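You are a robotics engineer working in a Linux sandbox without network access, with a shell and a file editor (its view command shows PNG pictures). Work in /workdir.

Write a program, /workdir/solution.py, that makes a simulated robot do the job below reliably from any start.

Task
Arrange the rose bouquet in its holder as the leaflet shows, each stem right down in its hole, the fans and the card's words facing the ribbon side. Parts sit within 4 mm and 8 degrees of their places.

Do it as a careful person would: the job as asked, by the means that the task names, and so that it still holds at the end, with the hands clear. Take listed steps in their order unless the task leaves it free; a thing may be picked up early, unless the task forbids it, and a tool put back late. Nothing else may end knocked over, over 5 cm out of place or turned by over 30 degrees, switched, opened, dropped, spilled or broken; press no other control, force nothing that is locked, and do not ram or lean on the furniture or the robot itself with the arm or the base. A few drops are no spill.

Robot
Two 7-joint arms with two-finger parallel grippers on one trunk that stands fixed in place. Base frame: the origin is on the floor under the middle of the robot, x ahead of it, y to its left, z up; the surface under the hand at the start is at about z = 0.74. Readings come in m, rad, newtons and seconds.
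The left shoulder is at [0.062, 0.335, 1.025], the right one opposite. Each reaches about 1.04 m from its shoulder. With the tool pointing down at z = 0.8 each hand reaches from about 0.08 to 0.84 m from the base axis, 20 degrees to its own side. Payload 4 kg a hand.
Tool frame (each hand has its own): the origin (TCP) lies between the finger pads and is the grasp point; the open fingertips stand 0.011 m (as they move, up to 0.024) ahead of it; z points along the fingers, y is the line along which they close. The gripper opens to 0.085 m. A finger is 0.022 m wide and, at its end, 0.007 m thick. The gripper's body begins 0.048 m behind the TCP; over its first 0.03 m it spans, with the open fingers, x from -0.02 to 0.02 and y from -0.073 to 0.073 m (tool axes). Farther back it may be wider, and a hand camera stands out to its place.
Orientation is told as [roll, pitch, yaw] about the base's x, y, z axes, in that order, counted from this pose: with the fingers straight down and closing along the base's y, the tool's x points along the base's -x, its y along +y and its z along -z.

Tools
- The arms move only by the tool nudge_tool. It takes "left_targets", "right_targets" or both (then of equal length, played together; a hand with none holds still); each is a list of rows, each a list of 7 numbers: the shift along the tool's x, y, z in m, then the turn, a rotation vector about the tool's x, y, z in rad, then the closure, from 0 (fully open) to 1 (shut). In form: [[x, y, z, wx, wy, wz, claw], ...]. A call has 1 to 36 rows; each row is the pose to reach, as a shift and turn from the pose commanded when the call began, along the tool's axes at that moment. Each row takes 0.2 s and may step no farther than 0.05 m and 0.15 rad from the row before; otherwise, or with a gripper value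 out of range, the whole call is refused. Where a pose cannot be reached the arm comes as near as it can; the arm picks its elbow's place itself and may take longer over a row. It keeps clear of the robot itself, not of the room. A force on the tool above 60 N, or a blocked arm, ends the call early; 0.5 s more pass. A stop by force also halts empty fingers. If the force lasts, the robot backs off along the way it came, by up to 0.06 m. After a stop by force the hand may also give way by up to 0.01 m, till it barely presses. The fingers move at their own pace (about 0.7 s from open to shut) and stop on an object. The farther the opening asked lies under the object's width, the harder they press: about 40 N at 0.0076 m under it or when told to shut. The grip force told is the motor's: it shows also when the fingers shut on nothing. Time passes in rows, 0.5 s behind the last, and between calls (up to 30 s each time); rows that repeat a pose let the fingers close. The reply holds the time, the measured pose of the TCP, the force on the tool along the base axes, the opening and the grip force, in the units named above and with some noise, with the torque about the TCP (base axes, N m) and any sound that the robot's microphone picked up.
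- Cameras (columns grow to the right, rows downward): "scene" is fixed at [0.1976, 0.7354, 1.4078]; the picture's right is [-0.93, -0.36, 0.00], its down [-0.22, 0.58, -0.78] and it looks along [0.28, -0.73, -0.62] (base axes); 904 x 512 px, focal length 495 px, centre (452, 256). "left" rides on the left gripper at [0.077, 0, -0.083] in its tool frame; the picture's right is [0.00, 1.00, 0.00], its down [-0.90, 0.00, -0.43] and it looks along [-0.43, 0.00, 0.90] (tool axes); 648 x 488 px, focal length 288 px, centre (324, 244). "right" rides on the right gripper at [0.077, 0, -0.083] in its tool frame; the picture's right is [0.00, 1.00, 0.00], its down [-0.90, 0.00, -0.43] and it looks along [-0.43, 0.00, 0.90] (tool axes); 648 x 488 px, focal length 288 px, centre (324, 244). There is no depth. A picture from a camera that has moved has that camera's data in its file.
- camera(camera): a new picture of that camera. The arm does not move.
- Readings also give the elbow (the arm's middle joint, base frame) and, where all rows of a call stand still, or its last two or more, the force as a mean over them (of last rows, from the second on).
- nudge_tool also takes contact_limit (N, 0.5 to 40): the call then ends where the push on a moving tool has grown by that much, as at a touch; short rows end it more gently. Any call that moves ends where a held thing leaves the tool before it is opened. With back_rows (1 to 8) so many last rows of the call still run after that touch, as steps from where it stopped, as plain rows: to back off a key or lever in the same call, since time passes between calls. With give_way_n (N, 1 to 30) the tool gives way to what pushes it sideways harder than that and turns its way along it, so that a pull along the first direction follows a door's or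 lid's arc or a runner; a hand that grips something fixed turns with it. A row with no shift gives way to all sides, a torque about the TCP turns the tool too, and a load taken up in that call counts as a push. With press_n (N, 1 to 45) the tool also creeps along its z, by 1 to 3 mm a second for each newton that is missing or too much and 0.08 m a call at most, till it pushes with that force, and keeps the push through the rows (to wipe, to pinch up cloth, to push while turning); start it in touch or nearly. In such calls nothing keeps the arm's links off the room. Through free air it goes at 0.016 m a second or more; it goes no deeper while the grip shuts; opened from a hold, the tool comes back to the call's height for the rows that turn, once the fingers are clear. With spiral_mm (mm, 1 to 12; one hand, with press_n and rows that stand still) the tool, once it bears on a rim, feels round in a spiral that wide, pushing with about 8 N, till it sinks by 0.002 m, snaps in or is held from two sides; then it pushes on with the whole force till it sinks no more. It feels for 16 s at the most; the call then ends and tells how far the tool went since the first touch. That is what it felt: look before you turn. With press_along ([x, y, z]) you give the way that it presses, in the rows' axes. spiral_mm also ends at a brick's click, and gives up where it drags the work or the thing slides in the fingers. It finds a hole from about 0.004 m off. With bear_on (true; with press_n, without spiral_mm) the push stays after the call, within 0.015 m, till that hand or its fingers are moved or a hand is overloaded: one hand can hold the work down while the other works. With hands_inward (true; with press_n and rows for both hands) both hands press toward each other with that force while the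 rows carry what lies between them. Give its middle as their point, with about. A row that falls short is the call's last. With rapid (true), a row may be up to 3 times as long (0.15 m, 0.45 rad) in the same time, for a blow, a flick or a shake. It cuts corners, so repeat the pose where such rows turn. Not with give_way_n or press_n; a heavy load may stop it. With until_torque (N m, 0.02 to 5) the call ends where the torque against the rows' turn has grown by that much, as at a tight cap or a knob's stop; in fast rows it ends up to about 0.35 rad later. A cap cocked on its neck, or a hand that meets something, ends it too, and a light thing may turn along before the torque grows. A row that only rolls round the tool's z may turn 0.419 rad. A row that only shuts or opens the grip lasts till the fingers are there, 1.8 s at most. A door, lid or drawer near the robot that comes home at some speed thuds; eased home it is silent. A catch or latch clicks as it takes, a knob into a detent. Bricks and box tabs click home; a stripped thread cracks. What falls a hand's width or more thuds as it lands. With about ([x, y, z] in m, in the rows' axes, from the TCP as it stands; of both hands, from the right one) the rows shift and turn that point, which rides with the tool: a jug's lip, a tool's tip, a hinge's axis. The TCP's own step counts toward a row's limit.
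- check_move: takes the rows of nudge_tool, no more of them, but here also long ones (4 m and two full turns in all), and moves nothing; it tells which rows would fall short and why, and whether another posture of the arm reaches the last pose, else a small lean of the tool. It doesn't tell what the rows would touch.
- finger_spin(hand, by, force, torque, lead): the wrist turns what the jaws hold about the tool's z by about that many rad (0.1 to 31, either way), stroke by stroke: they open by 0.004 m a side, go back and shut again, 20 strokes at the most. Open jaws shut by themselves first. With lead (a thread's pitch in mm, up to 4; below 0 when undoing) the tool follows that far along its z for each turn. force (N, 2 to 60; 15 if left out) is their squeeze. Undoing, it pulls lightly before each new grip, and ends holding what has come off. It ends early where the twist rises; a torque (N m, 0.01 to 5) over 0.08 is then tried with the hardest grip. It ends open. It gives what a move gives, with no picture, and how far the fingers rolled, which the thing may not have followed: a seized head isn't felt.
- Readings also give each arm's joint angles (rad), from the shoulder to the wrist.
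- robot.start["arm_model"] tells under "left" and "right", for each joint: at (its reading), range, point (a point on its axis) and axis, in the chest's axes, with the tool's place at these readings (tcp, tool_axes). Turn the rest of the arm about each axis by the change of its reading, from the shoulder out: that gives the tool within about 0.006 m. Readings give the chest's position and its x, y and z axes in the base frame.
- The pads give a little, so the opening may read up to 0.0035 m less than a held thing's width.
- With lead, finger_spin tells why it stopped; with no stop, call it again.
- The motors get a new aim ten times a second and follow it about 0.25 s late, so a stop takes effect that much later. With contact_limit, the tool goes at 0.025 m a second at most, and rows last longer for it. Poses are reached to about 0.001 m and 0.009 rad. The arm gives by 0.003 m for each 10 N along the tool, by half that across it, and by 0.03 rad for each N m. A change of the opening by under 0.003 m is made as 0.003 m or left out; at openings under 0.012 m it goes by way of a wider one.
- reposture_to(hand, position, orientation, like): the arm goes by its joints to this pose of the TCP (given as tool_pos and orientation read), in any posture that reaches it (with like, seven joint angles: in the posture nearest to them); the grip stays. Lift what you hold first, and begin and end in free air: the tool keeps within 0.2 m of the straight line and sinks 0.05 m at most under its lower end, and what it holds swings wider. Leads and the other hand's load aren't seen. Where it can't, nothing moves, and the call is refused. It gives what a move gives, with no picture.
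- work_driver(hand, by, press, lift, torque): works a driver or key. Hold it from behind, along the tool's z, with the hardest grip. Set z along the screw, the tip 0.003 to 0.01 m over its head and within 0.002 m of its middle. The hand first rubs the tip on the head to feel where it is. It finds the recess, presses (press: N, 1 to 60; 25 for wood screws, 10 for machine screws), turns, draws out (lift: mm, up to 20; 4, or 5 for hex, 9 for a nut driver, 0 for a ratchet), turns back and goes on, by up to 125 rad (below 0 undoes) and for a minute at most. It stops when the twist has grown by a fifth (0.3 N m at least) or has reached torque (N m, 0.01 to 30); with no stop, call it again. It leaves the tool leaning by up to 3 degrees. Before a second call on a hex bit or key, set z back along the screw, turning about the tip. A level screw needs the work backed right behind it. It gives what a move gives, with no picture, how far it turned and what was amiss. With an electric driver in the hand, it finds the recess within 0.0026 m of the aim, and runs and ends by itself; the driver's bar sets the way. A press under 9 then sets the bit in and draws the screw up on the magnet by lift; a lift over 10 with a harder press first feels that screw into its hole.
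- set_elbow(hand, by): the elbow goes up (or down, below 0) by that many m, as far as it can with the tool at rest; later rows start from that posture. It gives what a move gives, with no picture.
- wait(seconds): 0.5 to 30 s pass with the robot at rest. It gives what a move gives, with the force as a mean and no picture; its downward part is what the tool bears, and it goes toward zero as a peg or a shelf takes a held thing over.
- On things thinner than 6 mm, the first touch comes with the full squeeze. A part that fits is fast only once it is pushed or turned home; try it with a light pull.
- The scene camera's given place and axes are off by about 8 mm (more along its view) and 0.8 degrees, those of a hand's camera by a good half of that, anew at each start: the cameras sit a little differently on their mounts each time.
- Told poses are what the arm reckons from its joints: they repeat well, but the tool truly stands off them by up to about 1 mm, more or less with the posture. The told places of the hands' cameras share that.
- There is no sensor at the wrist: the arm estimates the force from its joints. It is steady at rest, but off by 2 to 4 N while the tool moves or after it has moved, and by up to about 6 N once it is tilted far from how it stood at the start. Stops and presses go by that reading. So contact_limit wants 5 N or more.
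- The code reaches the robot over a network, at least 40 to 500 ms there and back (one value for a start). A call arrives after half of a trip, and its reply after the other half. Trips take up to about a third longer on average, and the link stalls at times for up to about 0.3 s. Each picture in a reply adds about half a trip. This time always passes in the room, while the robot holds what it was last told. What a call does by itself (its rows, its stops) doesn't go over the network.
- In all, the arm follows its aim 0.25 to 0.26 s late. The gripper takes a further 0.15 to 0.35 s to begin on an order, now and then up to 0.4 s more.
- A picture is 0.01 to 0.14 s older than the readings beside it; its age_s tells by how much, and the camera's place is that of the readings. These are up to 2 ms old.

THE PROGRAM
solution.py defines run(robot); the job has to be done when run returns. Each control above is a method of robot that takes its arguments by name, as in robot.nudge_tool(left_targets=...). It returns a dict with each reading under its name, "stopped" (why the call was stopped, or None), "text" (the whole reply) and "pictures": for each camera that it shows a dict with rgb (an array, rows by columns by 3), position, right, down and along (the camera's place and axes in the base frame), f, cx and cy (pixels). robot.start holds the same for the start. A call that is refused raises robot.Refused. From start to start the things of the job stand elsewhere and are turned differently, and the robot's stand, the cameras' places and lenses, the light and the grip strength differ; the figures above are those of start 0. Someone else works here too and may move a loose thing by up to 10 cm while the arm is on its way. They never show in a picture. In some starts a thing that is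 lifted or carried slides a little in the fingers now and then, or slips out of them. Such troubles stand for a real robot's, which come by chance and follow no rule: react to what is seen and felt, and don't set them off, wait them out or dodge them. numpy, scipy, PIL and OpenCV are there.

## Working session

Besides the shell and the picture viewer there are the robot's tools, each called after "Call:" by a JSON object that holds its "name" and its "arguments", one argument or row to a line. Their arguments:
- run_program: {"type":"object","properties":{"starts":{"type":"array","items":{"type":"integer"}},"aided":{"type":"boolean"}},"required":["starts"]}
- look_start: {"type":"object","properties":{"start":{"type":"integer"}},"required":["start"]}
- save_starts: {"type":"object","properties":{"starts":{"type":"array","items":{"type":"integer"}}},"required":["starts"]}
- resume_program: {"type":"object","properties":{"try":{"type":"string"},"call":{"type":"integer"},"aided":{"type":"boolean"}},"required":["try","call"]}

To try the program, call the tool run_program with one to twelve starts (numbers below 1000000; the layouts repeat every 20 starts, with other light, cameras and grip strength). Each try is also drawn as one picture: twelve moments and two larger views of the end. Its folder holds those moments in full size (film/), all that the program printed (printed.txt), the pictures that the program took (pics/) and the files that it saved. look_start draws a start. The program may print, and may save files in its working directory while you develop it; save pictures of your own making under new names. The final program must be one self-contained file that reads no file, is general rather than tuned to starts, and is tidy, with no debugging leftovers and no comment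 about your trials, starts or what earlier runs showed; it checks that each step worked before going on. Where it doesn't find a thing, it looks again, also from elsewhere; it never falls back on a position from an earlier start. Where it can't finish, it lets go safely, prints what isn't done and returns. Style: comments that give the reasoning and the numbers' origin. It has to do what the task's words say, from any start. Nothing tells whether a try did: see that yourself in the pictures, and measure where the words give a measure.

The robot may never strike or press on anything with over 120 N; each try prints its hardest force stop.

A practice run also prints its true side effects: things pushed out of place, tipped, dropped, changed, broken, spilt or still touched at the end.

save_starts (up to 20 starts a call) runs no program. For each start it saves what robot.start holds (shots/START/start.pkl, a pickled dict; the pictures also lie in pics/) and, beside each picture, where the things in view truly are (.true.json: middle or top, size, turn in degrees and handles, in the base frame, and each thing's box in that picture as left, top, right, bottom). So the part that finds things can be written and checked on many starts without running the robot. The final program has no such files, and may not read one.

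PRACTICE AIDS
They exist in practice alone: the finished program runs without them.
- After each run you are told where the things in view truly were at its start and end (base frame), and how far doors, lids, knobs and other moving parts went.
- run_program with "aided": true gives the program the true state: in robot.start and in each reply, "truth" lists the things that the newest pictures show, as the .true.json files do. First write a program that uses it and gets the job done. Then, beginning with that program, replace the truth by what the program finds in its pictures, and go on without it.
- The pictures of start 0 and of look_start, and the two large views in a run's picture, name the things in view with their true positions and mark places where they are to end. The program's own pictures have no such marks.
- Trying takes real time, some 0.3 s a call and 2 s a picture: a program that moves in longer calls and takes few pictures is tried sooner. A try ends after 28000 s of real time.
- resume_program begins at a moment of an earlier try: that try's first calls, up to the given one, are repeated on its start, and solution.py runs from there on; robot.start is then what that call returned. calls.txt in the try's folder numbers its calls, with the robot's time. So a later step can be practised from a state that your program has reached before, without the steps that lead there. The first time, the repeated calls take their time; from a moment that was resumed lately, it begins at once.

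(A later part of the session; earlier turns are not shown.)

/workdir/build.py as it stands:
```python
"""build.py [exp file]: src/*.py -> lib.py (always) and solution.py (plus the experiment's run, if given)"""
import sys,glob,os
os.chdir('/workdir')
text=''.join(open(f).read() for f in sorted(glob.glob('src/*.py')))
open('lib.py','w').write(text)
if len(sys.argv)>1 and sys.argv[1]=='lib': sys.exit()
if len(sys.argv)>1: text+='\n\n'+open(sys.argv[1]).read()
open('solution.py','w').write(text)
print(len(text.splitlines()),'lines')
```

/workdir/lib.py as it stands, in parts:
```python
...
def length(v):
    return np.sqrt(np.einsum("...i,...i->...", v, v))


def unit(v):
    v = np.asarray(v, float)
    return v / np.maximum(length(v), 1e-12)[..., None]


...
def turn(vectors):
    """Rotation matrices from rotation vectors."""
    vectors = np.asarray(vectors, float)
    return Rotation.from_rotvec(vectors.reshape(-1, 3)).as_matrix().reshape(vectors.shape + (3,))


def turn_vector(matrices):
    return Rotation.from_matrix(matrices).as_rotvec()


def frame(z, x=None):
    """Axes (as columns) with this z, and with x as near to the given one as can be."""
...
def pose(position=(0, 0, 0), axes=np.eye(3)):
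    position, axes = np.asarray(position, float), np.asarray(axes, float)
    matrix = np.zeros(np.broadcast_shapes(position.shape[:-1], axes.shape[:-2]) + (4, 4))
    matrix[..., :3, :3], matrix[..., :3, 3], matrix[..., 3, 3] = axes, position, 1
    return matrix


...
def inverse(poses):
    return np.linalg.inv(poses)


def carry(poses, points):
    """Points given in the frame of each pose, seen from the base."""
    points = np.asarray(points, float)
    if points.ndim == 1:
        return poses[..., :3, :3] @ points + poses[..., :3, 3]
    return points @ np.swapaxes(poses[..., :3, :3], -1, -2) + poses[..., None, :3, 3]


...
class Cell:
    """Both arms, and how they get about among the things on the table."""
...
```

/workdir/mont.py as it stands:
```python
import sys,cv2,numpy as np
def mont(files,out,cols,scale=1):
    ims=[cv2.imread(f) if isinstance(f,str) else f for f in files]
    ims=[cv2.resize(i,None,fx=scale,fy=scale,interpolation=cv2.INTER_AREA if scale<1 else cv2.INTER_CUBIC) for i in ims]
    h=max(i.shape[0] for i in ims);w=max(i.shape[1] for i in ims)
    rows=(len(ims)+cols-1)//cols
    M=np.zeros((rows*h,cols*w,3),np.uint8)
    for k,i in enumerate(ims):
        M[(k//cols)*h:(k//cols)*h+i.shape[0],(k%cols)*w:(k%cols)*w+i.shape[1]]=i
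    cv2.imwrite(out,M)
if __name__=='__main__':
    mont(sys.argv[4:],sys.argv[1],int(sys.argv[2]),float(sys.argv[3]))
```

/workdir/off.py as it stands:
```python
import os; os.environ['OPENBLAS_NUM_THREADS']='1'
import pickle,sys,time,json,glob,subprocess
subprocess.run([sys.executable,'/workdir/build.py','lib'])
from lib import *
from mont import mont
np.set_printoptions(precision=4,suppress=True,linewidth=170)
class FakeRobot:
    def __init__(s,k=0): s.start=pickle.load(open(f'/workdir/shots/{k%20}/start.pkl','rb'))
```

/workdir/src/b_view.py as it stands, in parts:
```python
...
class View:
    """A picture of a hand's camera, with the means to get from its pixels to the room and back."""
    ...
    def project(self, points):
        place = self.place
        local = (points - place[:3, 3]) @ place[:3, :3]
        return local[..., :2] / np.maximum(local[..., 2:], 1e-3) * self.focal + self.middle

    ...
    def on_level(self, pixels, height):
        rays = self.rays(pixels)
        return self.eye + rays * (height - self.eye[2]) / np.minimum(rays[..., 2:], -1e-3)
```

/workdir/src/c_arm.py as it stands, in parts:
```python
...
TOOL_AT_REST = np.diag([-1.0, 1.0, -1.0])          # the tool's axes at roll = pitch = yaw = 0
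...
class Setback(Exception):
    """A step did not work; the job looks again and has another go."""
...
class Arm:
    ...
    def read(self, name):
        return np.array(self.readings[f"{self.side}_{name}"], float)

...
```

Call:
{"name": "run_program", "arguments": {
  "starts": [12,13,14,15,16,17,18,19],
  "aided": true
}}

```text
start 12: the program ran to its end; ended at 108 s after 98 calls; force stops 0; side effects: none; picture: runs/011_start12/film.png
truly, at the start (base frame, m): bouquet holder middle [0.52, 0.119, 0.775], turned 7.0 degrees; low foam strip middle [0.393, 0.397, 0.77], turned -90.0 degrees; medium foam strip middle [0.466, 0.381, 0.78], turned 91.0 degrees; tall foam strip middle [0.541, 0.397, 0.79], turned -90.0 degrees; short rose middle [0.422, -0.06, 0.756], turned -83.0 degrees; short rose middle [0.401, -0.183, 0.802], turned -89.0 degrees; short rose middle [0.403, -0.261, 0.802], turned -89.0 degrees; short rose middle [0.475, -0.102, 0.802], turned -89.0 degrees; short rose middle [0.478, -0.182, 0.802], turned -89.0 degrees; short rose middle [0.507, -0.244, 0.766], turned 179.0 degrees; short rose middle [0.553, -0.1, 0.802], turned -89.0 degrees; short rose middle [0.554, -0.182, 0.802], turned -70.0 degrees; short rose middle [0.58, -0.344, 0.756], turned 90.0 degrees; eucalyptus sprig middle [0.628, -0.034, 0.755], turned -115.0 degrees; eucalyptus sprig middle [0.639, -0.134, 0.787], turned -76.0 degrees; card pick middle [0.63, -0.258, 0.828], turned -89.0 degrees
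truly, at the end (base frame, m): bouquet holder middle [0.52, 0.119, 0.775], turned 7.0 degrees; low foam strip middle [0.393, 0.397, 0.77], turned -90.0 degrees; medium foam strip middle [0.466, 0.381, 0.78], turned 91.0 degrees; tall foam strip middle [0.541, 0.397, 0.79], turned -90.0 degrees; short rose middle [0.422, -0.06, 0.756], turned -83.0 degrees; short rose middle [0.401, -0.183, 0.802], turned -89.0 degrees; short rose middle [0.403, -0.261, 0.802], turned -89.0 degrees; short rose middle [0.475, -0.102, 0.802], turned -89.0 degrees; short rose middle [0.478, -0.182, 0.802], turned -89.0 degrees; short rose middle [0.507, -0.244, 0.766], turned 179.0 degrees; short rose middle [0.553, -0.1, 0.802], turned -89.0 degrees; short rose middle [0.554, -0.182, 0.802], turned -70.0 degrees; short rose middle [0.58, -0.344, 0.756], turned 90.0 degrees; eucalyptus sprig middle [0.628, -0.034, 0.755], turned -115.0 degrees; eucalyptus sprig middle [0.639, -0.134, 0.787], turned -76.0 degrees; card pick middle [0.63, -0.258, 0.828], turned -89.0 degrees
RRRRRRRRLLLLLLLLLLLLRRRR22222 104 23:22:34 107.9 {'nudge_tool': [32.0, 32.0, 88.0], 'reposture_to': [7.0, 12.0, 20.0]}

start 13: the program ran to its end; ended at 124 s after 98 calls; force stops 0; side effects: none; picture: runs/011_start13/film.png
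truly, at the start (base frame, m): bouquet holder middle [0.428, 0.035, 0.775], turned -161.0 degrees; low foam strip middle [0.347, 0.346, 0.77], turned -100.0 degrees; medium foam strip middle [0.42, 0.333, 0.78], turned -100.0 degrees; tall foam strip middle [0.493, 0.32, 0.79], turned -100.0 degrees; short rose middle [0.317, -0.209, 0.755], turned -36.0 degrees; short rose middle [0.358, -0.318, 0.802], turned -92.0 degrees; short rose middle [0.367, -0.436, 0.76], turned -32.0 degrees; short rose middle [0.388, -0.229, 0.764], turned 9.0 degrees; short rose middle [0.435, -0.32, 0.802], turned -92.0 degrees; short rose middle [0.433, -0.398, 0.802], turned -92.0 degrees; short rose middle [0.514, -0.243, 0.802], turned -92.0 degrees; short rose middle [0.511, -0.321, 0.802], turned -92.0 degrees; short rose middle [0.508, -0.399, 0.802], turned -92.0 degrees; eucalyptus sprig middle [0.568, -0.187, 0.756], turned -10.0 degrees; eucalyptus sprig middle [0.59, -0.322, 0.827], turned -92.0 degrees; card pick middle [0.582, -0.404, 0.828], turned -92.0 degrees
truly, at the end (base frame, m): bouquet holder middle [0.428, 0.035, 0.775], turned -161.0 degrees; low foam strip middle [0.347, 0.346, 0.77], turned -100.0 degrees; medium foam strip middle [0.42, 0.333, 0.78], turned -100.0 degrees; tall foam strip middle [0.493, 0.32, 0.79], turned -100.0 degrees; short rose middle [0.317, -0.209, 0.755], turned -36.0 degrees; short rose middle [0.358, -0.318, 0.802], turned -92.0 degrees; short rose middle [0.367, -0.436, 0.76], turned -32.0 degrees; short rose middle [0.388, -0.229, 0.764], turned 9.0 degrees; short rose middle [0.435, -0.32, 0.802], turned -92.0 degrees; short rose middle [0.433, -0.398, 0.802], turned -92.0 degrees; short rose middle [0.514, -0.243,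 0.802], turned -92.0 degrees; short rose middle [0.511, -0.321, 0.802], turned -92.0 degrees; short rose middle [0.508, -0.399, 0.802], turned -92.0 degrees; eucalyptus sprig middle [0.568, -0.187, 0.756], turned -10.0 degrees; eucalyptus sprig middle [0.59, -0.322, 0.827], turned -92.0 degrees; card pick middle [0.582, -0.404, 0.828], turned -92.0 degrees
RRRRRRRRLLLLLLLLLLLLRRRR22222 99 23:23:15 124.0 {'nudge_tool': [32.0, 34.0, 102.0], 'reposture_to': [7.0, 9.0, 22.0]}

start 14: the program ran to its end; ended at 137 s after 98 calls; force stops 0; side effects: none; picture: runs/011_start14/film.png
truly, at the start (base frame, m): bouquet holder middle [0.481, 0.008, 0.775], turned -89.0 degrees; low foam strip middle [0.326, 0.237, 0.77], turned 83.0 degrees; medium foam strip middle [0.413, 0.315, 0.78], turned -90.0 degrees; tall foam strip middle [0.487, 0.316, 0.79], turned -90.0 degrees; short rose middle [0.356, -0.181, 0.766], turned 108.0 degrees; short rose middle [0.35, -0.28, 0.802], turned -90.0 degrees; short rose middle [0.35, -0.358, 0.802], turned -90.0 degrees; short rose middle [0.461, -0.142, 0.756], turned -58.0 degrees; short rose middle [0.427, -0.28, 0.802], turned -90.0 degrees; short rose middle [0.453, -0.413, 0.756], turned -82.0 degrees; short rose middle [0.504, -0.2, 0.802], turned -90.0 degrees; short rose middle [0.503, -0.278, 0.802], turned -90.0 degrees; short rose middle [0.522, -0.399, 0.768], turned 149.0 degrees; eucalyptus sprig middle [0.659, -0.213, 0.755], turned 29.0 degrees; eucalyptus sprig middle [0.682, -0.377, 0.755], turned 165.0 degrees; card pick middle [0.576, -0.36, 0.828], turned -90.0 degrees
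truly, at the end (base frame, m): bouquet holder middle [0.481, 0.008, 0.775], turned -89.0 degrees; low foam strip middle [0.326, 0.237, 0.77], turned 83.0 degrees; medium foam strip middle [0.413, 0.315, 0.78], turned -90.0 degrees; tall foam strip middle [0.487, 0.316, 0.79], turned -90.0 degrees; short rose middle [0.356, -0.181, 0.766], turned 108.0 degrees; short rose middle [0.35, -0.28, 0.802], turned -90.0 degrees; short rose middle [0.35, -0.358, 0.802], turned -90.0 degrees; short rose middle [0.461, -0.142, 0.756], turned -58.0 degrees; short rose middle [0.427, -0.28, 0.802], turned -90.0 degrees; short rose middle [0.453, -0.413, 0.756], turned -82.0 degrees; short rose middle [0.504, -0.2, 0.802], turned -90.0 degrees; short rose middle [0.503, -0.278, 0.802], turned -90.0 degrees; short rose middle [0.522, -0.399, 0.768], turned 149.0 degrees; eucalyptus sprig middle [0.659, -0.213, 0.755], turned 29.0 degrees; eucalyptus sprig middle [0.682, -0.377, 0.755], turned 165.0 degrees; card pick middle [0.576, -0.36, 0.828], turned -90.0 degrees
RRRRRRRRLLLLLLLLLLLLRRRR22222 116 23:22:47 136.7 {'nudge_tool': [32.0, 36.0, 115.0], 'reposture_to': [7.0, 12.0, 22.0]}

start 15: the program ran to its end; ended at 139 s after 98 calls; force stops 0; side effects: none; picture: runs/011_start15/film.png
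truly, at the start (base frame, m): bouquet holder middle [0.534, 0.081, 0.775], turned -98.0 degrees; low foam strip middle [0.413, 0.363, 0.77], turned -91.0 degrees; medium foam strip middle [0.487, 0.362, 0.78], turned -91.0 degrees; tall foam strip middle [0.561, 0.361, 0.79], turned -91.0 degrees; short rose middle [0.336, -0.121, 0.755], turned 61.0 degrees; short rose middle [0.4, -0.23, 0.802], turned -90.0 degrees; short rose middle [0.389, -0.33, 0.77], turned -79.0 degrees; short rose middle [0.533, -0.105, 0.756], turned 130.0 degrees; short rose middle [0.473, -0.23, 0.802], turned -90.0 degrees; short rose middle [0.509, -0.232, 0.786], turned -54.0 degrees; short rose middle [0.598, -0.091, 0.756], turned -166.0 degrees; short rose middle [0.591, -0.265, 0.764], turned 176.0 degrees; short rose middle [0.512, -0.442, 0.755], turned 13.0 degrees; eucalyptus sprig middle [0.68, -0.111, 0.755], turned 4.0 degrees; eucalyptus sprig middle [0.692, -0.283, 0.755], turned 164.0 degrees; card pick middle [0.626, -0.31, 0.828], turned -90.0 degrees
truly, at the end (base frame, m): bouquet holder middle [0.534, 0.081, 0.775], turned -98.0 degrees; low foam strip middle [0.413, 0.363, 0.77], turned -91.0 degrees; medium foam strip middle [0.487, 0.362, 0.78], turned -91.0 degrees; tall foam strip middle [0.561, 0.361, 0.79], turned -91.0 degrees; short rose middle [0.336, -0.121, 0.755], turned 61.0 degrees; short rose middle [0.4, -0.23, 0.802], turned -90.0 degrees; short rose middle [0.389, -0.33, 0.77], turned -79.0 degrees; short rose middle [0.533, -0.105, 0.756], turned 130.0 degrees; short rose middle [0.473, -0.23, 0.802], turned -90.0 degrees; short rose middle [0.509, -0.232, 0.786], turned -54.0 degrees; short rose middle [0.598, -0.091, 0.756], turned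 -166.0 degrees; short rose middle [0.591, -0.265, 0.764], turned 176.0 degrees; short rose middle [0.512, -0.442, 0.755], turned 13.0 degrees; eucalyptus sprig middle [0.68, -0.111, 0.755], turned 4.0 degrees; eucalyptus sprig middle [0.692, -0.283, 0.755], turned 164.0 degrees; card pick middle [0.626, -0.31, 0.828], turned -90.0 degrees
RRRRRRRRLLLLLLLLLLLLRRRR22222 106 23:23:08 138.2 {'nudge_tool': [32.0, 37.0, 116.0], 'reposture_to': [7.0, 10.0, 22.0]}

start 16: the program ran to its end; ended at 115 s after 98 calls; force stops 0; side effects: none; picture: runs/011_start16/film.png
truly, at the start (base frame, m): bouquet holder middle [0.528, -0.013, 0.775], turned -89.0 degrees; low foam strip middle [0.382, 0.217, 0.77], turned 83.0 degrees; medium foam strip middle [0.459, 0.266, 0.78], turned -97.0 degrees; tall foam strip middle [0.546, 0.297, 0.79], turned 89.0 degrees; short rose middle [0.428, -0.229, 0.768], turned 102.0 degrees; short rose middle [0.4, -0.33, 0.802], turned -90.0 degrees; short rose middle [0.471, -0.539, 0.755], turned -82.0 degrees; short rose middle [0.467, -0.169, 0.755], turned -8.0 degrees; short rose middle [0.477, -0.33, 0.802], turned -90.0 degrees; short rose middle [0.477, -0.408, 0.802], turned -90.0 degrees; short rose middle [0.587, -0.193, 0.756], turned -30.0 degrees; short rose middle [0.553, -0.328, 0.802], turned -90.0 degrees; short rose middle [0.542, -0.459, 0.758], turned -124.0 degrees; eucalyptus sprig middle [0.638, -0.199, 0.755], turned 136.0 degrees; eucalyptus sprig middle [0.632, -0.328, 0.827], turned -90.0 degrees; card pick middle [0.626, -0.41, 0.828], turned -90.0 degrees
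truly, at the end (base frame, m): bouquet holder middle [0.528, -0.013, 0.775], turned -89.0 degrees; low foam strip middle [0.382, 0.217, 0.77], turned 83.0 degrees; medium foam strip middle [0.459, 0.266, 0.78], turned -97.0 degrees; tall foam strip middle [0.546, 0.297, 0.79], turned 89.0 degrees; short rose middle [0.428, -0.229, 0.768], turned 102.0 degrees; short rose middle [0.4, -0.33, 0.802], turned -90.0 degrees; short rose middle [0.471, -0.539, 0.755], turned -82.0 degrees; short rose middle [0.467, -0.169, 0.755], turned -8.0 degrees; short rose middle [0.477, -0.33, 0.802], turned -90.0 degrees; short rose middle [0.477, -0.408, 0.802], turned -90.0 degrees; short rose middle [0.587, -0.193, 0.756], turned -30.0 degrees; short rose middle [0.553, -0.328, 0.802], turned -90.0 degrees; short rose middle [0.542, -0.459, 0.758], turned -124.0 degrees; eucalyptus sprig middle [0.638, -0.199, 0.755], turned 136.0 degrees; eucalyptus sprig middle [0.632, -0.328, 0.827], turned -90.0 degrees; card pick middle [0.626, -0.41, 0.828], turned -90.0 degrees
RRRRRRRRLLLLLLLLLLLLRRRR22222 104 23:22:20 114.7 {'nudge_tool': [32.0, 37.0, 93.0], 'reposture_to': [7.0, 11.0, 22.0]}

start 17: the program ran to its end; ended at 104 s after 100 calls; force stops 0; side effects: none; picture: runs/011_start17/film.png
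truly, at the start (base frame, m): bouquet holder middle [0.507, 0.062, 0.775], turned -86.0 degrees; low foam strip middle [0.388, 0.337, 0.77], turned -91.0 degrees; medium foam strip middle [0.462, 0.336, 0.78], turned -91.0 degrees; tall foam strip middle [0.536, 0.334, 0.79], turned -91.0 degrees; short rose middle [0.35, -0.074, 0.756], turned -139.0 degrees; short rose middle [0.396, -0.231, 0.802], turned -90.0 degrees; short rose middle [0.396, -0.308, 0.802], turned -90.0 degrees; short rose middle [0.476, -0.153, 0.802], turned -90.0 degrees; short rose middle [0.478, -0.227, 0.802], turned -83.0 degrees; short rose middle [0.517, -0.233, 0.802], turned -178.0 degrees; short rose middle [0.534, -0.11, 0.766], turned 76.0 degrees; short rose middle [0.715, -0.205, 0.779], turned 58.0 degrees; short rose middle [0.541, -0.332, 0.768], turned -100.0 degrees; eucalyptus sprig middle [0.706, -0.087, 0.755], turned 10.0 degrees; eucalyptus sprig middle [0.711, -0.153, 0.769], turned 177.0 degrees; card pick middle [0.626, -0.309, 0.828], turned -90.0 degrees
truly, at the end (base frame, m): bouquet holder middle [0.507, 0.062, 0.775], turned -86.0 degrees; low foam strip middle [0.388, 0.337, 0.77], turned -91.0 degrees; medium foam strip middle [0.462, 0.336, 0.78], turned -91.0 degrees; tall foam strip middle [0.536, 0.334, 0.79], turned -91.0 degrees; short rose middle [0.35, -0.074, 0.756], turned -139.0 degrees; short rose middle [0.396, -0.231, 0.802], turned -90.0 degrees; short rose middle [0.396, -0.308, 0.802], turned -90.0 degrees; short rose middle [0.476, -0.153, 0.802], turned -90.0 degrees; short rose middle [0.478, -0.227, 0.802], turned -83.0 degrees; short rose middle [0.517, -0.233, 0.802], turned -178.0 degrees; short rose middle [0.534, -0.11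, 0.766], turned 76.0 degrees; short rose middle [0.715, -0.205, 0.779], turned 58.0 degrees; short rose middle [0.541, -0.332, 0.768], turned -100.0 degrees; eucalyptus sprig middle [0.706, -0.087, 0.755], turned 10.0 degrees; eucalyptus sprig middle [0.711, -0.153, 0.769], turned 177.0 degrees; card pick middle [0.626, -0.309, 0.828], turned -90.0 degrees
RRRRRRRRLLLLLLLLLLLLRRRR22222 89 23:23:06 103.8 {'nudge_tool': [33.0, 32.0, 85.0], 'reposture_to': [7.0, 9.0, 19.0]}

start 18: the program ran to its end; ended at 111 s after 99 calls; force stops 0; side effects: none; picture: runs/011_start18/film.png
truly, at the start (base frame, m): bouquet holder middle [0.447, -0.082, 0.775], turned -180.0 degrees; low foam strip middle [0.279, 0.297, 0.77], turned -85.0 degrees; medium foam strip middle [0.365, 0.201, 0.78], turned -88.0 degrees; tall foam strip middle [0.439, 0.203, 0.79], turned -88.0 degrees; short rose middle [0.322, -0.233, 0.756], turned 168.0 degrees; short rose middle [0.301, -0.389, 0.802], turned -88.0 degrees; short rose middle [0.304, -0.467, 0.802], turned -88.0 degrees; short rose middle [0.378, -0.254, 0.757], turned 48.0 degrees; short rose middle [0.379, -0.385, 0.802], turned -89.0 degrees; short rose middle [0.368, -0.434, 0.801], turned 167.0 degrees; short rose middle [0.456, -0.308, 0.802], turned -88.0 degrees; short rose middle [0.458, -0.386, 0.802], turned -88.0 degrees; short rose middle [0.575, -0.626, 0.755], turned 97.0 degrees; eucalyptus sprig middle [0.518, -0.219, 0.755], turned 119.0 degrees; eucalyptus sprig middle [0.554, -0.275, 0.763], turned -164.0 degrees; card pick middle [0.534, -0.462, 0.828], turned -88.0 degrees
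truly, at the end (base frame, m): bouquet holder middle [0.447, -0.082, 0.775], turned -180.0 degrees; low foam strip middle [0.279, 0.297, 0.77], turned -85.0 degrees; medium foam strip middle [0.365, 0.201, 0.78], turned -88.0 degrees; tall foam strip middle [0.439, 0.203, 0.79], turned -88.0 degrees; short rose middle [0.322, -0.233, 0.756], turned 168.0 degrees; short rose middle [0.301, -0.389, 0.802], turned -88.0 degrees; short rose middle [0.304, -0.467, 0.802], turned -88.0 degrees; short rose middle [0.378, -0.254, 0.757], turned 48.0 degrees; short rose middle [0.379, -0.385, 0.802], turned -89.0 degrees; short rose middle [0.368, -0.434, 0.801], turned 167.0 degrees; short rose middle [0.456, -0.308, 0.802], turned -88.0 degrees; short rose middle [0.458, -0.386, 0.802], turned -88.0 degrees; short rose middle [0.575, -0.626, 0.755], turned 97.0 degrees; eucalyptus sprig middle [0.518, -0.219, 0.755], turned 119.0 degrees; eucalyptus sprig middle [0.554, -0.275, 0.763], turned -164.0 degrees; card pick middle [0.534, -0.462, 0.828], turned -88.0 degrees
RRRRRRRRLLLLLLLLLLLLRRRR22222 104 23:22:33 111.1 {'nudge_tool': [33.0, 40.0, 93.0], 'reposture_to': [6.0, 8.0, 18.0]}

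start 19: the program ran to its end; ended at 111 s after 98 calls; force stops 0; side effects: none; picture: runs/011_start19/film.png
truly, at the start (base frame, m): bouquet holder middle [0.54, 0.024, 0.775], turned -81.0 degrees; low foam strip middle [0.377, 0.253, 0.77], turned 94.0 degrees; medium foam strip middle [0.468, 0.302, 0.78], turned -92.0 degrees; tall foam strip middle [0.542, 0.299, 0.79], turned -92.0 degrees; short rose middle [0.377, -0.119, 0.756], turned -161.0 degrees; short rose middle [0.411, -0.269, 0.802], turned -90.0 degrees; short rose middle [0.436, -0.312, 0.768], turned -10.0 degrees; short rose middle [0.478, -0.15, 0.766], turned 82.0 degrees; short rose middle [0.489, -0.267, 0.802], turned -90.0 degrees; short rose middle [0.488, -0.347, 0.802], turned -92.0 degrees; short rose middle [0.552, -0.165, 0.77], turned 136.0 degrees; short rose middle [0.565, -0.271, 0.802], turned -91.0 degrees; short rose middle [0.565, -0.348, 0.802], turned -90.0 degrees; eucalyptus sprig middle [0.73, -0.146, 0.755], turned -10.0 degrees; eucalyptus sprig middle [0.643, -0.269, 0.827], turned -90.0 degrees; card pick middle [0.637, -0.349, 0.828], turned -91.0 degrees
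truly, at the end (base frame, m): bouquet holder middle [0.54, 0.024, 0.775], turned -81.0 degrees; low foam strip middle [0.377, 0.253, 0.77], turned 94.0 degrees; medium foam strip middle [0.468, 0.302, 0.78], turned -92.0 degrees; tall foam strip middle [0.542, 0.299, 0.79], turned -92.0 degrees; short rose middle [0.377, -0.119, 0.756], turned -161.0 degrees; short rose middle [0.411, -0.269, 0.802], turned -90.0 degrees; short rose middle [0.436, -0.312, 0.768], turned -10.0 degrees; short rose middle [0.478, -0.15, 0.766], turned 82.0 degrees; short rose middle [0.489, -0.267, 0.802], turned -90.0 degrees; short rose middle [0.488, -0.347, 0.802], turned -92.0 degrees; short rose middle [0.552, -0.165, 0.77], turned 136.0 degrees; short rose middle [0.565, -0.271, 0.802], turned -91.0 degrees; short rose middle [0.565, -0.348, 0.802], turned -90.0 degrees; eucalyptus sprig middle [0.73, -0.146, 0.755], turned -10.0 degrees; eucalyptus sprig middle [0.643, -0.269, 0.827], turned -90.0 degrees; card pick middle [0.637, -0.349, 0.828], turned -91.0 degrees
RRRRRRRRLLLLLLLLLLLLRRRR22222 91 23:23:10 110.8 {'nudge_tool': [32.0, 31.0, 91.0], 'reposture_to': [7.0, 10.0, 20.0]}
```

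```bash
cd /workdir && cat >> src/b_view.py <<'E'


# Where the hand can show in its own picture, at any opening (column, row).
OWN_HAND = np.array([[0, 350], [130, 330], [180, 283], [470, 283], [520, 330], [648, 350], [648, 488], [0, 488]])


def calibrate(arm, views):
    """Finds how the camera sits on the hand, which is told only to within some mm and half a degree.

    The wood grain and the print give points that show in two pictures. The mount is the one that
    makes the two sight lines of each such point meet. The pictures must differ in roll and tilt.
    """
    mask = cv2.fillPoly(np.full(views[0].rgb.shape[:2], 255, np.uint8), [OWN_HAND], 0)
    sift, features = cv2.SIFT_create(1200, contrastThreshold=0.02, enable_precise_upscale=True), []
    for view in views:
        spots, descriptions = sift.detectAndCompute(cv2.cvtColor(view.rgb, cv2.COLOR_RGB2GRAY), mask)
        flat = (np.reshape([spot.pt for spot in spots], (-1, 2)) - view.middle) / view.focal
        features.append((np.column_stack([flat, np.ones(len(flat))]), descriptions))
    pairs = [(i, k, features[i][0][best.queryIdx], features[k][0][best.trainIdx])
             for i, k in itertools.combinations(range(len(views)), 2) if min(len(features[n][0]) for n in (i, k)) > 2
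             for best, second in cv2.BFMatcher().knnMatch(features[i][1], features[k][1], k=2)
             if best.distance < 0.7 * second.distance]
    if len(pairs) < 200:
        raise Setback(f"too few points to calibrate the {arm.side} camera")
    first, second, first_rays, second_rays = map(np.array, zip(*pairs))
    told = np.array([view.told for view in views])

    def misses(mount):
        places = told @ pose(mount[:3], turn(mount[3:]))
        a = np.einsum("nij,nj->ni", places[first, :3, :3], first_rays)
        b = np.einsum("nij,nj->ni", places[second, :3, :3], second_rays)
        base = places[first, :3, 3] - places[second, :3, 3]
        across_a, across_b = np.cross(base, a), np.cross(base, b)
        return views[0].focal * (a * across_b).sum(1) / np.hypot(length(across_a), length(across_b) + 1e-9)

    mount = np.zeros(6)
    for pixels in (5, 1, 0.4):
        mount = least_squares(misses, mount, loss="cauchy", f_scale=pixels, x_scale=0.01).x
    arm.mount = pose(mount[:3], turn(mount[3:]))
    return np.sum(np.abs(misses(mount)) < 1)
E
cat >> off.py <<'E'
def load(k,tags=None,recal=False):
    f=sorted(glob.glob(f'/workdir/runs/0[01][901]_start{k}/log.pkl'))[-1]
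    L=pickle.load(open(f,'rb')); cell=Cell(FakeRobot(k)); V={}
    T=[]
    for l in L:
        v=View(l['pic'],getattr(cell,l['side']),l['tool'],l['width']); V.setdefault(l['tag'],[]).append(v)
        for t in l['truth']:
            if not any(o['name']==t['name'] and np.abs(np.subtract(o['centre'],t['centre'])).max()<0.006 for o in T): T.append(t)
    c=f.replace('log.pkl','mount.pkl')
    if recal or not os.path.exists(c):
        n=calibrate(cell.left,V['L']+V['HL']),calibrate(cell.right,V['R']+V['HR']+V['R2'])
        pickle.dump((cell.left.mount,cell.right.mount),open(c,'wb'))
    cell.left.mount,cell.right.mount=pickle.load(open(c,'rb'))
    return cell,V,T
def bgr(a): return np.ascontiguousarray(a[...,::-1])
E
python3 - <<'E'
from off import *
ims=[]
for k in range(20):
    t=time.time();cell,V,T=load(k,recal=True); out=[]
    for arm,tag in((cell.left,'L'),(cell.right,'R')):
        m=arm.mount; n=calibrate(arm,V[tag]); d=inverse(m)@arm.mount
        out+=[n,(m[:3,3]*1000).round(1),(d[:3,3]*1000).round(1),(turn_vector(d[:3,:3])*1000).round(1)]
    print(k,*out,len(T),round(time.time()-t))
    ims.append(bgr(V['R'][3].rgb[:340,74:574]))
print(set(t['name'] for t in T))
mont(ims,'tmp/a.png',4,0.8)
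E
```

```text
0 151 [-1.6 -6.2 10.2] [ -0.8 -19.8   9.9] [-2.8  2.2 -1.3] 289 [ 1.1 -4.   2. ] [-0.6 -0.8  2.4] [-0.7  2.6 -4.3] 16 7
1 97 [ 0.2 -0.6  0.8] [-5.3  3.8  0.6] [  6.3  18.7 -17.6] 279 [ 6.2  1.7 -2. ] [ 0.5 -1.   4. ] [ 0.6 -1.7  1.1] 16 6
2 120 [ 2.8 -2.5  0.9] [ 2.9  1.6 -1.6] [ -0.9 -10.5  10.9] 475 [ -0.2  -1.8 -10. ] [-0.7 -1.4  7.4] [ 0.5  2.5 -3.2] 16 5
3 103 [-1.7 -4.7 -8.7] [ -5.3 -24.2  18.9] [  1.9  17.7 -19.1] 169 [-4.6 -2.4  4.1] [-0.5 -1.9  7.3] [-0.9  1.1  0.2] 16 6
4 78 [ 0.8 -1.8 -0.3] [  -4.4  322.9 -325.4] [ -2.4  27.  -24.6] 524 [ 0.7 -0.6 -3.2] [-0.   2.4 -8.7] [ 0.9 -0.2  1.6] 16 6
5 196 [ 0.7 -2.9  4.6] [ 1.7  8.6 -5.9] [-0.4 -6.6  7.5] 194 [4.9 4.8 0.1] [-2.1 -2.7  6.2] [-2.4  7.4 -7.6] 16 4
6 54 [-0.1  2.6 -4. ] [  32.6 -178.2  224.7] [ 11.1 -92.4  63.7] 306 [  3.6   7.2 -10. ] [ 0.3 -1.9  3.9] [-1.8 -0.5 -0.5] 17 5
7 190 [-2.2  2.6 -4.8] [  -0.9 -138.2  -40. ] [-0.7 -3.   2.2] 185 [-1.3 -2.   7.6] [ 0.  -1.   3.4] [ 1.4  0.8 -1.9] 16 6
8 160 [-0.9  0.3 -7.2] [ -4.   39.8 -40. ] [  1.1  14.9 -16.1] 296 [3.  0.6 1.9] [ -0.1   2.  -10.4] [-1.2  0.3  0.7] 16 6
9 233 [-3.9 -9.1  5.7] [ 21.1 -61.3  17.3] [ -0.7 -61.6  57.7] 197 [2.9 1.7 1.8] [-0.6  0.2  1.3] [ 1.6 -0.4  7.9] 17 6
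10 158 [-0.1 -3.8 -0.2] [-6.4 12.3 -7.4] [ -2.4  24.2 -26.2] 150 [-1.6 -3.3 -3.5] [-0.3 -0.9  3.1] [ 1.1  1.8 -3.1] 18 6
11 558 [-5.1 -1.2  1.8] [  2.2 -17.6  18. ] [ 0.2 -8.5  9.2] 188 [-1.5  3.8  3.9] [ 3.8  3.2 -8.2] [  3.7 -14.   17.1] 16 7
12 211 [-0.9  1.9 -1.5] [  2.3   7.5 -15.2] [ 1.5 -9.5 10.7] 239 [-1.8  1.7 -6.7] [  2.2   6.3 -15.1] [ 5.9 -5.7 -0. ] 16 6
13 162 [ 0.5 -7.   0.4] [  3.5  46.4 -43.5] [ -0.4 -10.    7.4] 432 [-1.1 -3.4  2.8] [-0.1 -0.2  2.1] [ 0.3  1.4 -3.3] 16 4
14 221 [-0.1 -6.2 -9.3] [  5.  -32.2  15. ] [ -0.8 -16.8  19.2] 270 [-8.3  1.7 -2.9] [-0.6 -0.9  2.6] [-0.7  1.3  0.6] 17 6
15 199 [-2.1 -1.9 -3.2] [ -2.    9.1 -97.3] [-0.  3. -4.] 270 [-4.4  3.3 -3.5] [ 0.1  1.  -4.5] [-0.  -1.2  1.3] 16 6
16 139 [  1.7  19.7 -22.7] [  5.4  20.3 -21.6] [  1.5 -18.9  19.6] 372 [-2.5  3.3  2.7] [ 0.5 -2.   4.8] [-1.1 -1.9  3.3] 17 7
17 125 [ 1.   0.8 -6.6] [ -2.4 -12.3  17. ] [ 0.3  7.4 -6.6] 318 [-3.7 -2.1 -0.1] [-0.8 -2.   3.7] [-2.3  3.2 -4.4] 16 7
18 145 [-3.9 -4.2  9.7] [ 0.4 -8.1  8.2] [ 1.2 -1.8  0.5] 549 [ 0.2 -1.1  3.2] [-0.4 -1.2  2. ] [-2.   2.7 -6. ] 17 7
19 158 [-2.8 -3.7  9.9] [ -1.9 -11.5  17.3] [ 1.1  6.5 -6.3] 193 [ 5.5 -1.  -0.3] [-1.9  1.9 -6.1] [0.9 2.5 7.3] 16 4
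{'eucalyptus sprig', 'low foam strip', 'short rose', 'tall foam strip', 'medium foam strip', 'bouquet holder', 'card pick'}
```

View /workdir/tmp/a.png

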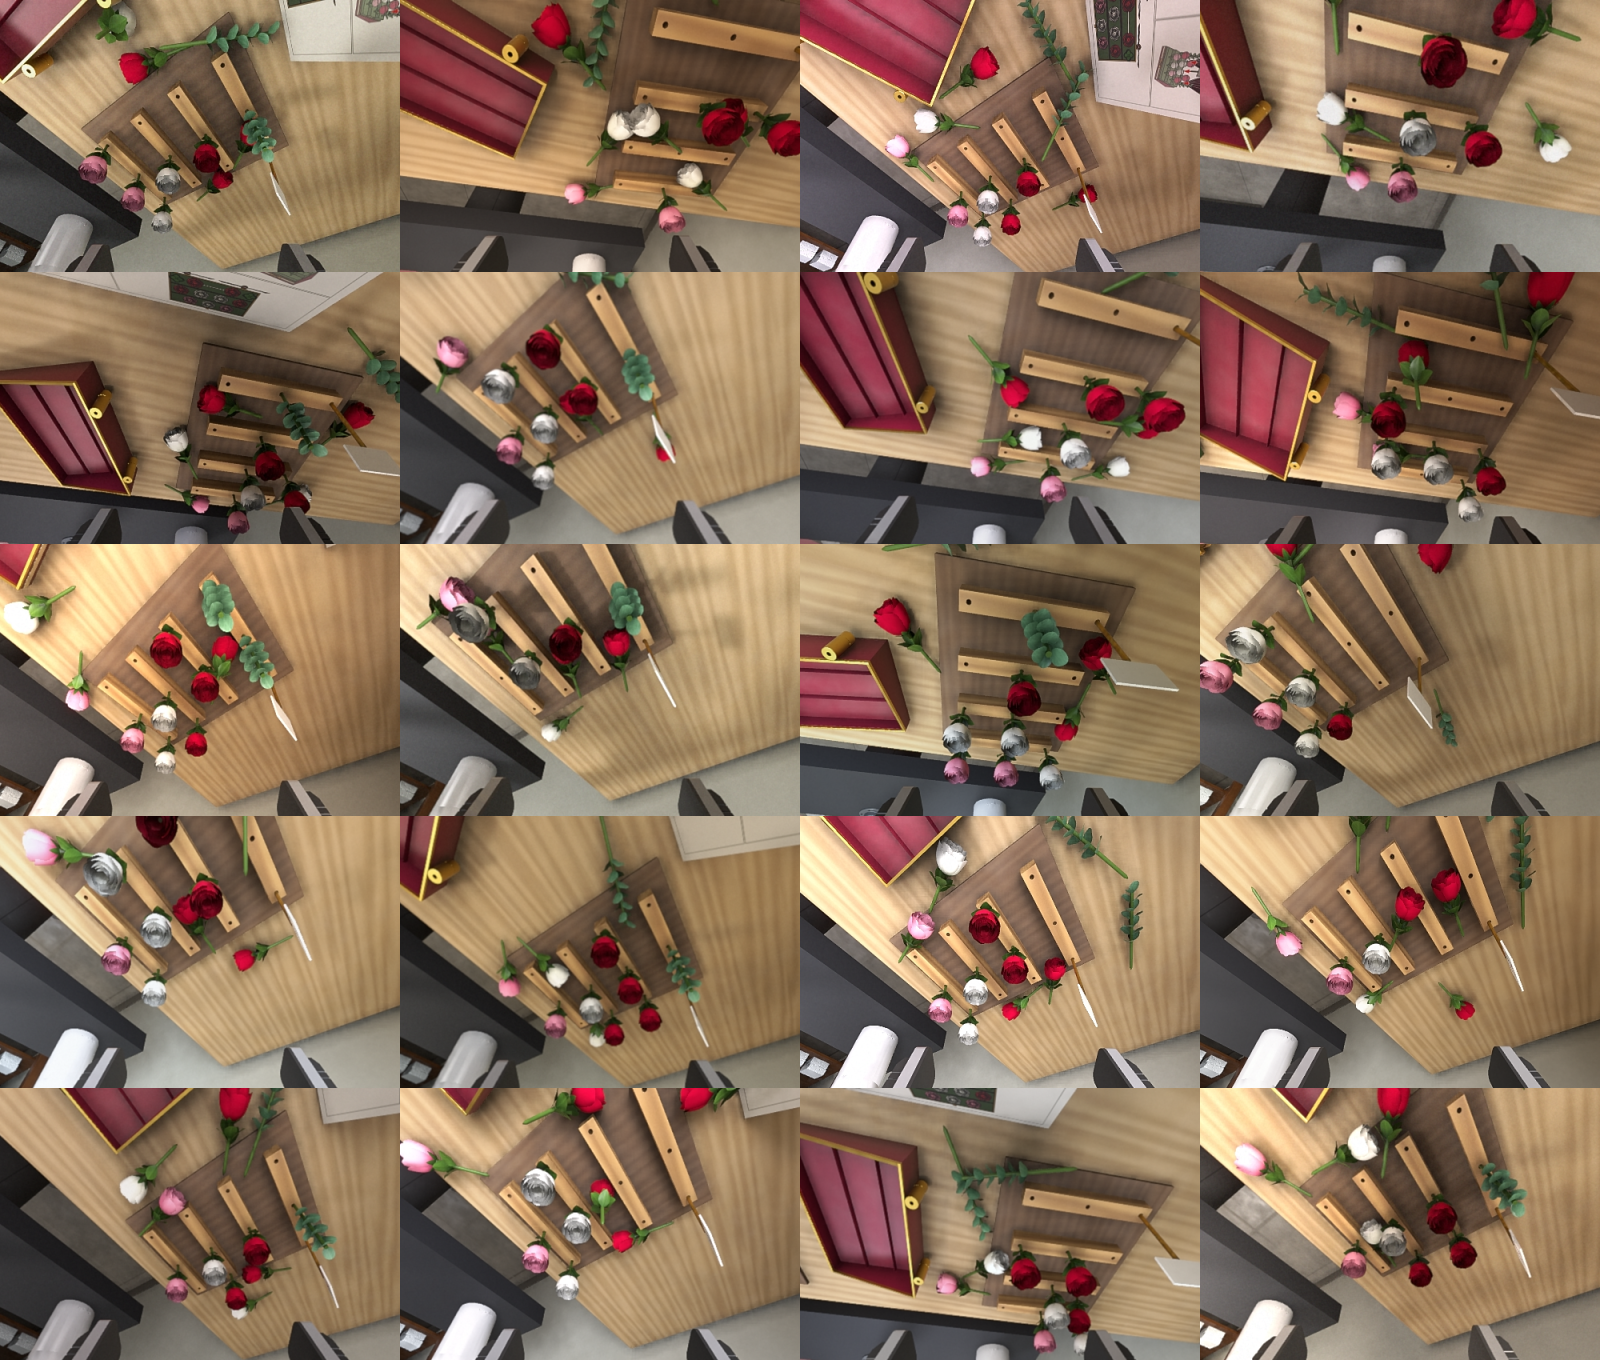

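```bash
cd /workdir && python3 - <<'E'
from off import *
for k in range(20):
    s=FakeRobot(k).start; o=[]
    for h in('left','right'):
        p=s['pictures'][h]; T=pose(s[h+'_tool_pos'],Rotation.from_euler('xyz',s[h+'_orientation']).as_matrix()@TOOL_AT_REST)
        C=inverse(T)@pose(p['position'],frame(p['along'],p['right']))
        o+=[round(p['f']),p['rgb'].shape[:2],p['cx'],C[:3,3].round(3),C[:3,2].round(2)]
    p=s['pictures']['scene']
    print(k,*o,'scene',round(p['f']),p['rgb'].shape[:2],np.round(p['position'],2))
E
```

```text
0 288 (488, 648) 324.0 [ 0.077 -0.001 -0.082] [-0.43 -0.    0.9 ] 288 (488, 648) 324.0 [ 0.077 -0.001 -0.083] [-0.43 -0.    0.9 ] scene 495 (512, 904) [0.2  0.74 1.41]
1 288 (488, 648) 324.0 [ 0.077 -0.    -0.083] [-0.43  0.    0.9 ] 288 (488, 648) 324.0 [ 0.077 -0.001 -0.083] [-0.43  0.    0.9 ] scene 703 (512, 904) [-0.23  0.77  2.24]
2 288 (488, 648) 324.0 [ 0.077  0.    -0.083] [-0.43  0.    0.9 ] 288 (488, 648) 324.0 [ 0.077  0.    -0.083] [-0.43  0.    0.9 ] scene 703 (512, 904) [-0.07 -0.39  1.72]
3 288 (488, 648) 324.0 [ 0.077  0.    -0.083] [-0.43 -0.    0.9 ] 288 (488, 648) 324.0 [ 0.077 -0.    -0.083] [-0.43  0.    0.9 ] scene 574 (512, 904) [0.12 0.63 1.44]
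4 288 (488, 648) 324.0 [ 0.077  0.    -0.083] [-0.43  0.    0.9 ] 288 (488, 648) 324.0 [ 0.077  0.    -0.083] [-0.43 -0.    0.9 ] scene 605 (512, 904) [-0.01 -0.7   1.74]
5 288 (488, 648) 324.0 [ 0.076  0.    -0.082] [-0.43 -0.    0.9 ] 288 (488, 648) 324.0 [ 0.077  0.    -0.083] [-0.43  0.    0.9 ] scene 703 (512, 904) [0.06 0.75 1.62]
6 288 (488, 648) 324.0 [ 0.077  0.    -0.083] [-0.43 -0.    0.9 ] 288 (488, 648) 324.0 [ 0.078  0.    -0.082] [-0.43 -0.    0.9 ] scene 627 (512, 904) [-0.02 -0.64  1.62]
7 288 (488, 648) 324.0 [ 0.077  0.    -0.083] [-0.43  0.    0.9 ] 288 (488, 648) 324.0 [ 0.077 -0.    -0.083] [-0.43  0.    0.9 ] scene 612 (512, 904) [0.1  0.65 1.53]
8 288 (488, 648) 324.0 [ 0.076  0.    -0.083] [-0.43  0.    0.9 ] 288 (488, 648) 324.0 [ 0.077  0.    -0.083] [-0.43  0.    0.9 ] scene 703 (512, 904) [-0.67  0.81  1.95]
9 288 (488, 648) 324.0 [ 0.077  0.    -0.082] [-0.43 -0.    0.9 ] 288 (488, 648) 324.0 [ 0.077  0.    -0.083] [-0.43 -0.    0.9 ] scene 484 (512, 904) [0.18 0.85 1.44]
10 288 (488, 648) 324.0 [ 0.077 -0.    -0.083] [-0.43 -0.    0.9 ] 288 (488, 648) 324.0 [ 0.077 -0.    -0.083] [-0.43 -0.    0.9 ] scene 694 (512, 904) [ 0.05 -0.6   1.59]
11 288 (488, 648) 324.0 [ 0.077  0.    -0.083] [-0.43 -0.    0.9 ] 288 (488, 648) 324.0 [ 0.077  0.    -0.083] [-0.43 -0.    0.9 ] scene 615 (512, 904) [0.07 0.96 1.16]
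12 288 (488, 648) 324.0 [ 0.077 -0.001 -0.082] [-0.43 -0.    0.9 ] 288 (488, 648) 324.0 [ 0.077 -0.    -0.083] [-0.43 -0.    0.9 ] scene 701 (512, 904) [0.17 0.97 1.13]
13 288 (488, 648) 324.0 [ 0.077  0.    -0.083] [-0.43 -0.    0.9 ] 288 (488, 648) 324.0 [ 0.077  0.    -0.083] [-0.43 -0.    0.9 ] scene 492 (512, 904) [0.16 0.76 1.45]
14 288 (488, 648) 324.0 [ 0.077  0.    -0.083] [-0.43  0.    0.9 ] 288 (488, 648) 324.0 [ 0.077 -0.    -0.083] [-0.43  0.    0.9 ] scene 703 (512, 904) [ 0.16 -0.04  1.89]
15 288 (488, 648) 324.0 [ 0.077 -0.    -0.083] [-0.43  0.    0.9 ] 288 (488, 648) 324.0 [ 0.076 -0.    -0.083] [-0.43  0.    0.9 ] scene 665 (512, 904) [0.06 0.72 1.48]
16 288 (488, 648) 324.0 [ 0.077 -0.001 -0.082] [-0.43 -0.    0.9 ] 288 (488, 648) 324.0 [ 0.077 -0.001 -0.083] [-0.43 -0.    0.9 ] scene 618 (512, 904) [0.11 0.63 1.52]
17 288 (488, 648) 324.0 [ 0.077 -0.    -0.082] [-0.43 -0.    0.9 ] 288 (488, 648) 324.0 [ 0.077 -0.    -0.083] [-0.43  0.    0.9 ] scene 537 (512, 904) [0.21 0.68 1.57]
18 288 (488, 648) 324.0 [ 0.077  0.001 -0.082] [-0.43 -0.    0.9 ] 288 (488, 648) 324.0 [ 0.077  0.    -0.083] [-0.43 -0.    0.9 ] scene 504 (512, 904) [0.1  0.74 1.5 ]
19 288 (488, 648) 324.0 [ 0.077  0.    -0.082] [-0.43  0.    0.9 ] 288 (488, 648) 324.0 [ 0.077 -0.    -0.083] [-0.43  0.    0.9 ] scene 573 (512, 904) [0.38 0.79 1.38]
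```

```bash
cd /workdir && python3 - <<'E'
s=open('src/b_view.py').read()
i=s.index('# Where the hand can show')
s=s[:i]+'''# Where the hand can show in its own picture, at any opening (column, row).
OWN_HAND = np.array([[0, 350], [130, 330], [180, 283], [470, 283], [520, 330], [648, 350], [648, 488], [0, 488]])


def landmarks(view):
    """Marked points of a picture: their sight lines in the camera's frame, and their descriptions.

    They are sought in the picture as it would look from straight above, where level surfaces look
    the same in all views.
    """
    size, spacing = 640, 0.0011
    middle = view.on_level(view.middle - [0, 90], 0.76)
    corner = middle - np.array([1, 1, 0]) * size * spacing / 2
    grid = np.dstack([*np.meshgrid(np.arange(size), np.arange(size)), np.zeros((size, size))])
    pixels = view.project(corner + grid * spacing).astype(np.float32)
    free = cv2.fillPoly(np.full(view.rgb.shape[:2], 255, np.uint8), [OWN_HAND], 0)
    free = cv2.erode(cv2.remap(free, pixels, None, cv2.INTER_NEAREST), np.ones((11, 11)))
    grey = cv2.remap(cv2.cvtColor(view.rgb, cv2.COLOR_RGB2GRAY), pixels, None, cv2.INTER_CUBIC)
    grey = (np.sqrt(grey / 255) * 255).astype(np.uint8)      # brings out what lies in the shade
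    sift = cv2.SIFT_create(1500, contrastThreshold=0.012, enable_precise_upscale=True)
    spots = {spot.pt: cv2.KeyPoint(*spot.pt, spot.size, 0, 0, spot.octave) for spot in sift.detect(grey, free)}
    spots, descriptions = sift.compute(grey, list(spots.values()))
    if len(spots) < 3:
        return np.zeros((0, 3)), np.zeros((0, 128), np.float32)
    points = corner + np.array([(*spot.pt, 0) for spot in spots]) * spacing
    local = carry(inverse(view.place), points)
    return local / local[:, 2:], np.sqrt(descriptions / np.maximum(descriptions.sum(1, keepdims=True), 1))


def calibrate(arm, views):
    """Finds how the camera sits on the hand, which is told only to within some mm and half a degree.

    The mount is the one that makes the two sight lines meet for each point that shows in two
    pictures. The pictures must differ in roll and in tilt.
    """
    marks, told, focal = [landmarks(view) for view in views], np.array([view.told for view in views]), views[0].focal
    pairs = []
    for i, k in itertools.combinations(range(len(views)), 2):
        if min(len(marks[i][0]), len(marks[k][0])) < 3:
            continue
        a, b = marks[i][0] @ told[i, :3, :3].T, marks[k][0] @ told[k, :3, :3].T
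        miss = unit(np.cross(told[i, :3, 3] - told[k, :3, 3], a)) @ b.T
        gaps = np.sqrt(np.maximum(2 - 2 * marks[i][1] @ marks[k][1].T, 0))
        gaps[np.abs(miss) * focal > 15] = 2                  # the mount's error can't be more than that
        best, second = np.partition(gaps, 1, 1)[:, :2].T
        pairs += [(i, k, marks[i][0][n], marks[k][0][np.argmin(gaps[n])])
                  for n in np.flatnonzero((best < 0.7 * second) & (best < 0.45))]
    if len(pairs) < 100:
        raise Setback(f"too few points to calibrate the {arm.side} camera")
    first, second, first_rays, second_rays = map(np.array, zip(*pairs))

    def misses(mount):
        places = told @ pose(mount[:3], turn(mount[3:]))
        a = np.einsum("nij,nj->ni", places[first, :3, :3], first_rays)
        b = np.einsum("nij,nj->ni", places[second, :3, :3], second_rays)
        base = places[first, :3, 3] - places[second, :3, 3]
        across_a, across_b = np.cross(base, a), np.cross(base, b)
        pixels = focal * (a * across_b).sum(1) / np.hypot(length(across_a), length(across_b) + 1e-9)
        return np.r_[pixels, mount / 0.02]                   # the last terms hold what the pictures leave open

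    mount = np.zeros(6)
    for pixels in (4, 1, 0.35):
        mount = least_squares(misses, mount, loss="cauchy", f_scale=pixels, x_scale=0.01).x
    arm.mount = pose(mount[:3], turn(mount[3:]))
    return np.sum(np.abs(misses(mount)) < 0.7)
'''
open('src/b_view.py','w').write(s)
E
python3 - <<'E'
from off import *
for k in range(0,20,2):
    t=time.time();cell,V,T=load(k,recal=True); out=[]
    for arm,vs in((cell.left,V['L']+V['HL']),(cell.right,V['R']+V['HR']+V['R2'])):
        m=arm.mount; n=calibrate(arm,vs[::2]);m1=arm.mount;calibrate(arm,vs[1::2]); d=inverse(m1)@arm.mount
        out+=[n,(m[:3,3]*1000).round(1),(d[:3,3]*1000).round(1),(turn_vector(d[:3,:3])*1000).round(1)]
    print(k,*out,round(time.time()-t))
E
```

```text
0 160 [-1.9 -2.   4. ] [ 1.   2.2 -4.6] [-3.  -2.5 -2.6] 464 [ 1.2 -3.8  1.4] [ 1.2  1.9 -1.2] [ 3.  -2.7 -0.4] 10
2 145 [ 2.5 -2.   0.5] [-0.1  2.4 -0.9] [3.2 0.7 0.8] 567 [ -0.2  -1.6 -10. ] [-0.1 -1.6  1.7] [-0.6  0.2  0.6] 9
4 154 [ 0.3 -1.2  2.1] [-0.6 -1.8  0.8] [-0.7  1.7 -1.1] 566 [ 0.5 -0.8 -2.9] [-0.4  3.9 -2.7] [ 3.4  0.8 -0.6] 10
6 138 [-1.8 -1.2  1.9] [ 0.6 -2.9  2.9] [ 3.4 -1.7  1.6] 739 [  3.5   7.3 -10.4] [ 0.1 -0.5  1.1] [ 0.8 -0.5  1. ] 11
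8 221 [-1.   1.2 -7. ] [0.5 1.3 0.4] [ 2.8 -1.  -0.5] 328 [2.9 0.2 1.9] [ 0.4 -2.4  3. ] [-0.8 -0.9  0.2] 10
10 162 [ 0.8  0.7 -5.9] [-0.3  1.1 -2.5] [-2.2  1.  -0.9] 506 [-1.3 -3.5 -3.2] [ 0.3  1.1 -0.8] [ 0.4 -0.4 -0.2] 10
12 216 [-0.8  1.9 -1.3] [-0.5  7.6 -8.1] [ 1.   1.9 -0.6] 465 [-1.5  0.9 -6.3] [ 1.1 -1.7  4. ] [-0.2 -2.9 -0.4] 10
14 180 [-0.4 -9.3 -5.8] [ 6.  -3.9  7.9] [  8.4 -13.7  -0.6] 514 [-8.4  1.9 -3.1] [  4.   15.8 -12.1] [10.7 -7.7 -8.5] 10
16 119 [ 0.7  2.9 -1.8] [  0.6  17.8 -18.1] [ 2.9 -3.5  8.2] 731 [-2.6  3.1  2.7] [ 0.  -4.7  5.5] [ 0.1  1.2 -1.2] 10
18 151 [-3.1 -4.2  9.6] [  0.3 -11.5   6. ] [-3.  -2.7  5.6] 637 [ 0.1 -1.6  3.6] [-0.  -3.4  4.6] [0.7 0.1 0.1] 10
```

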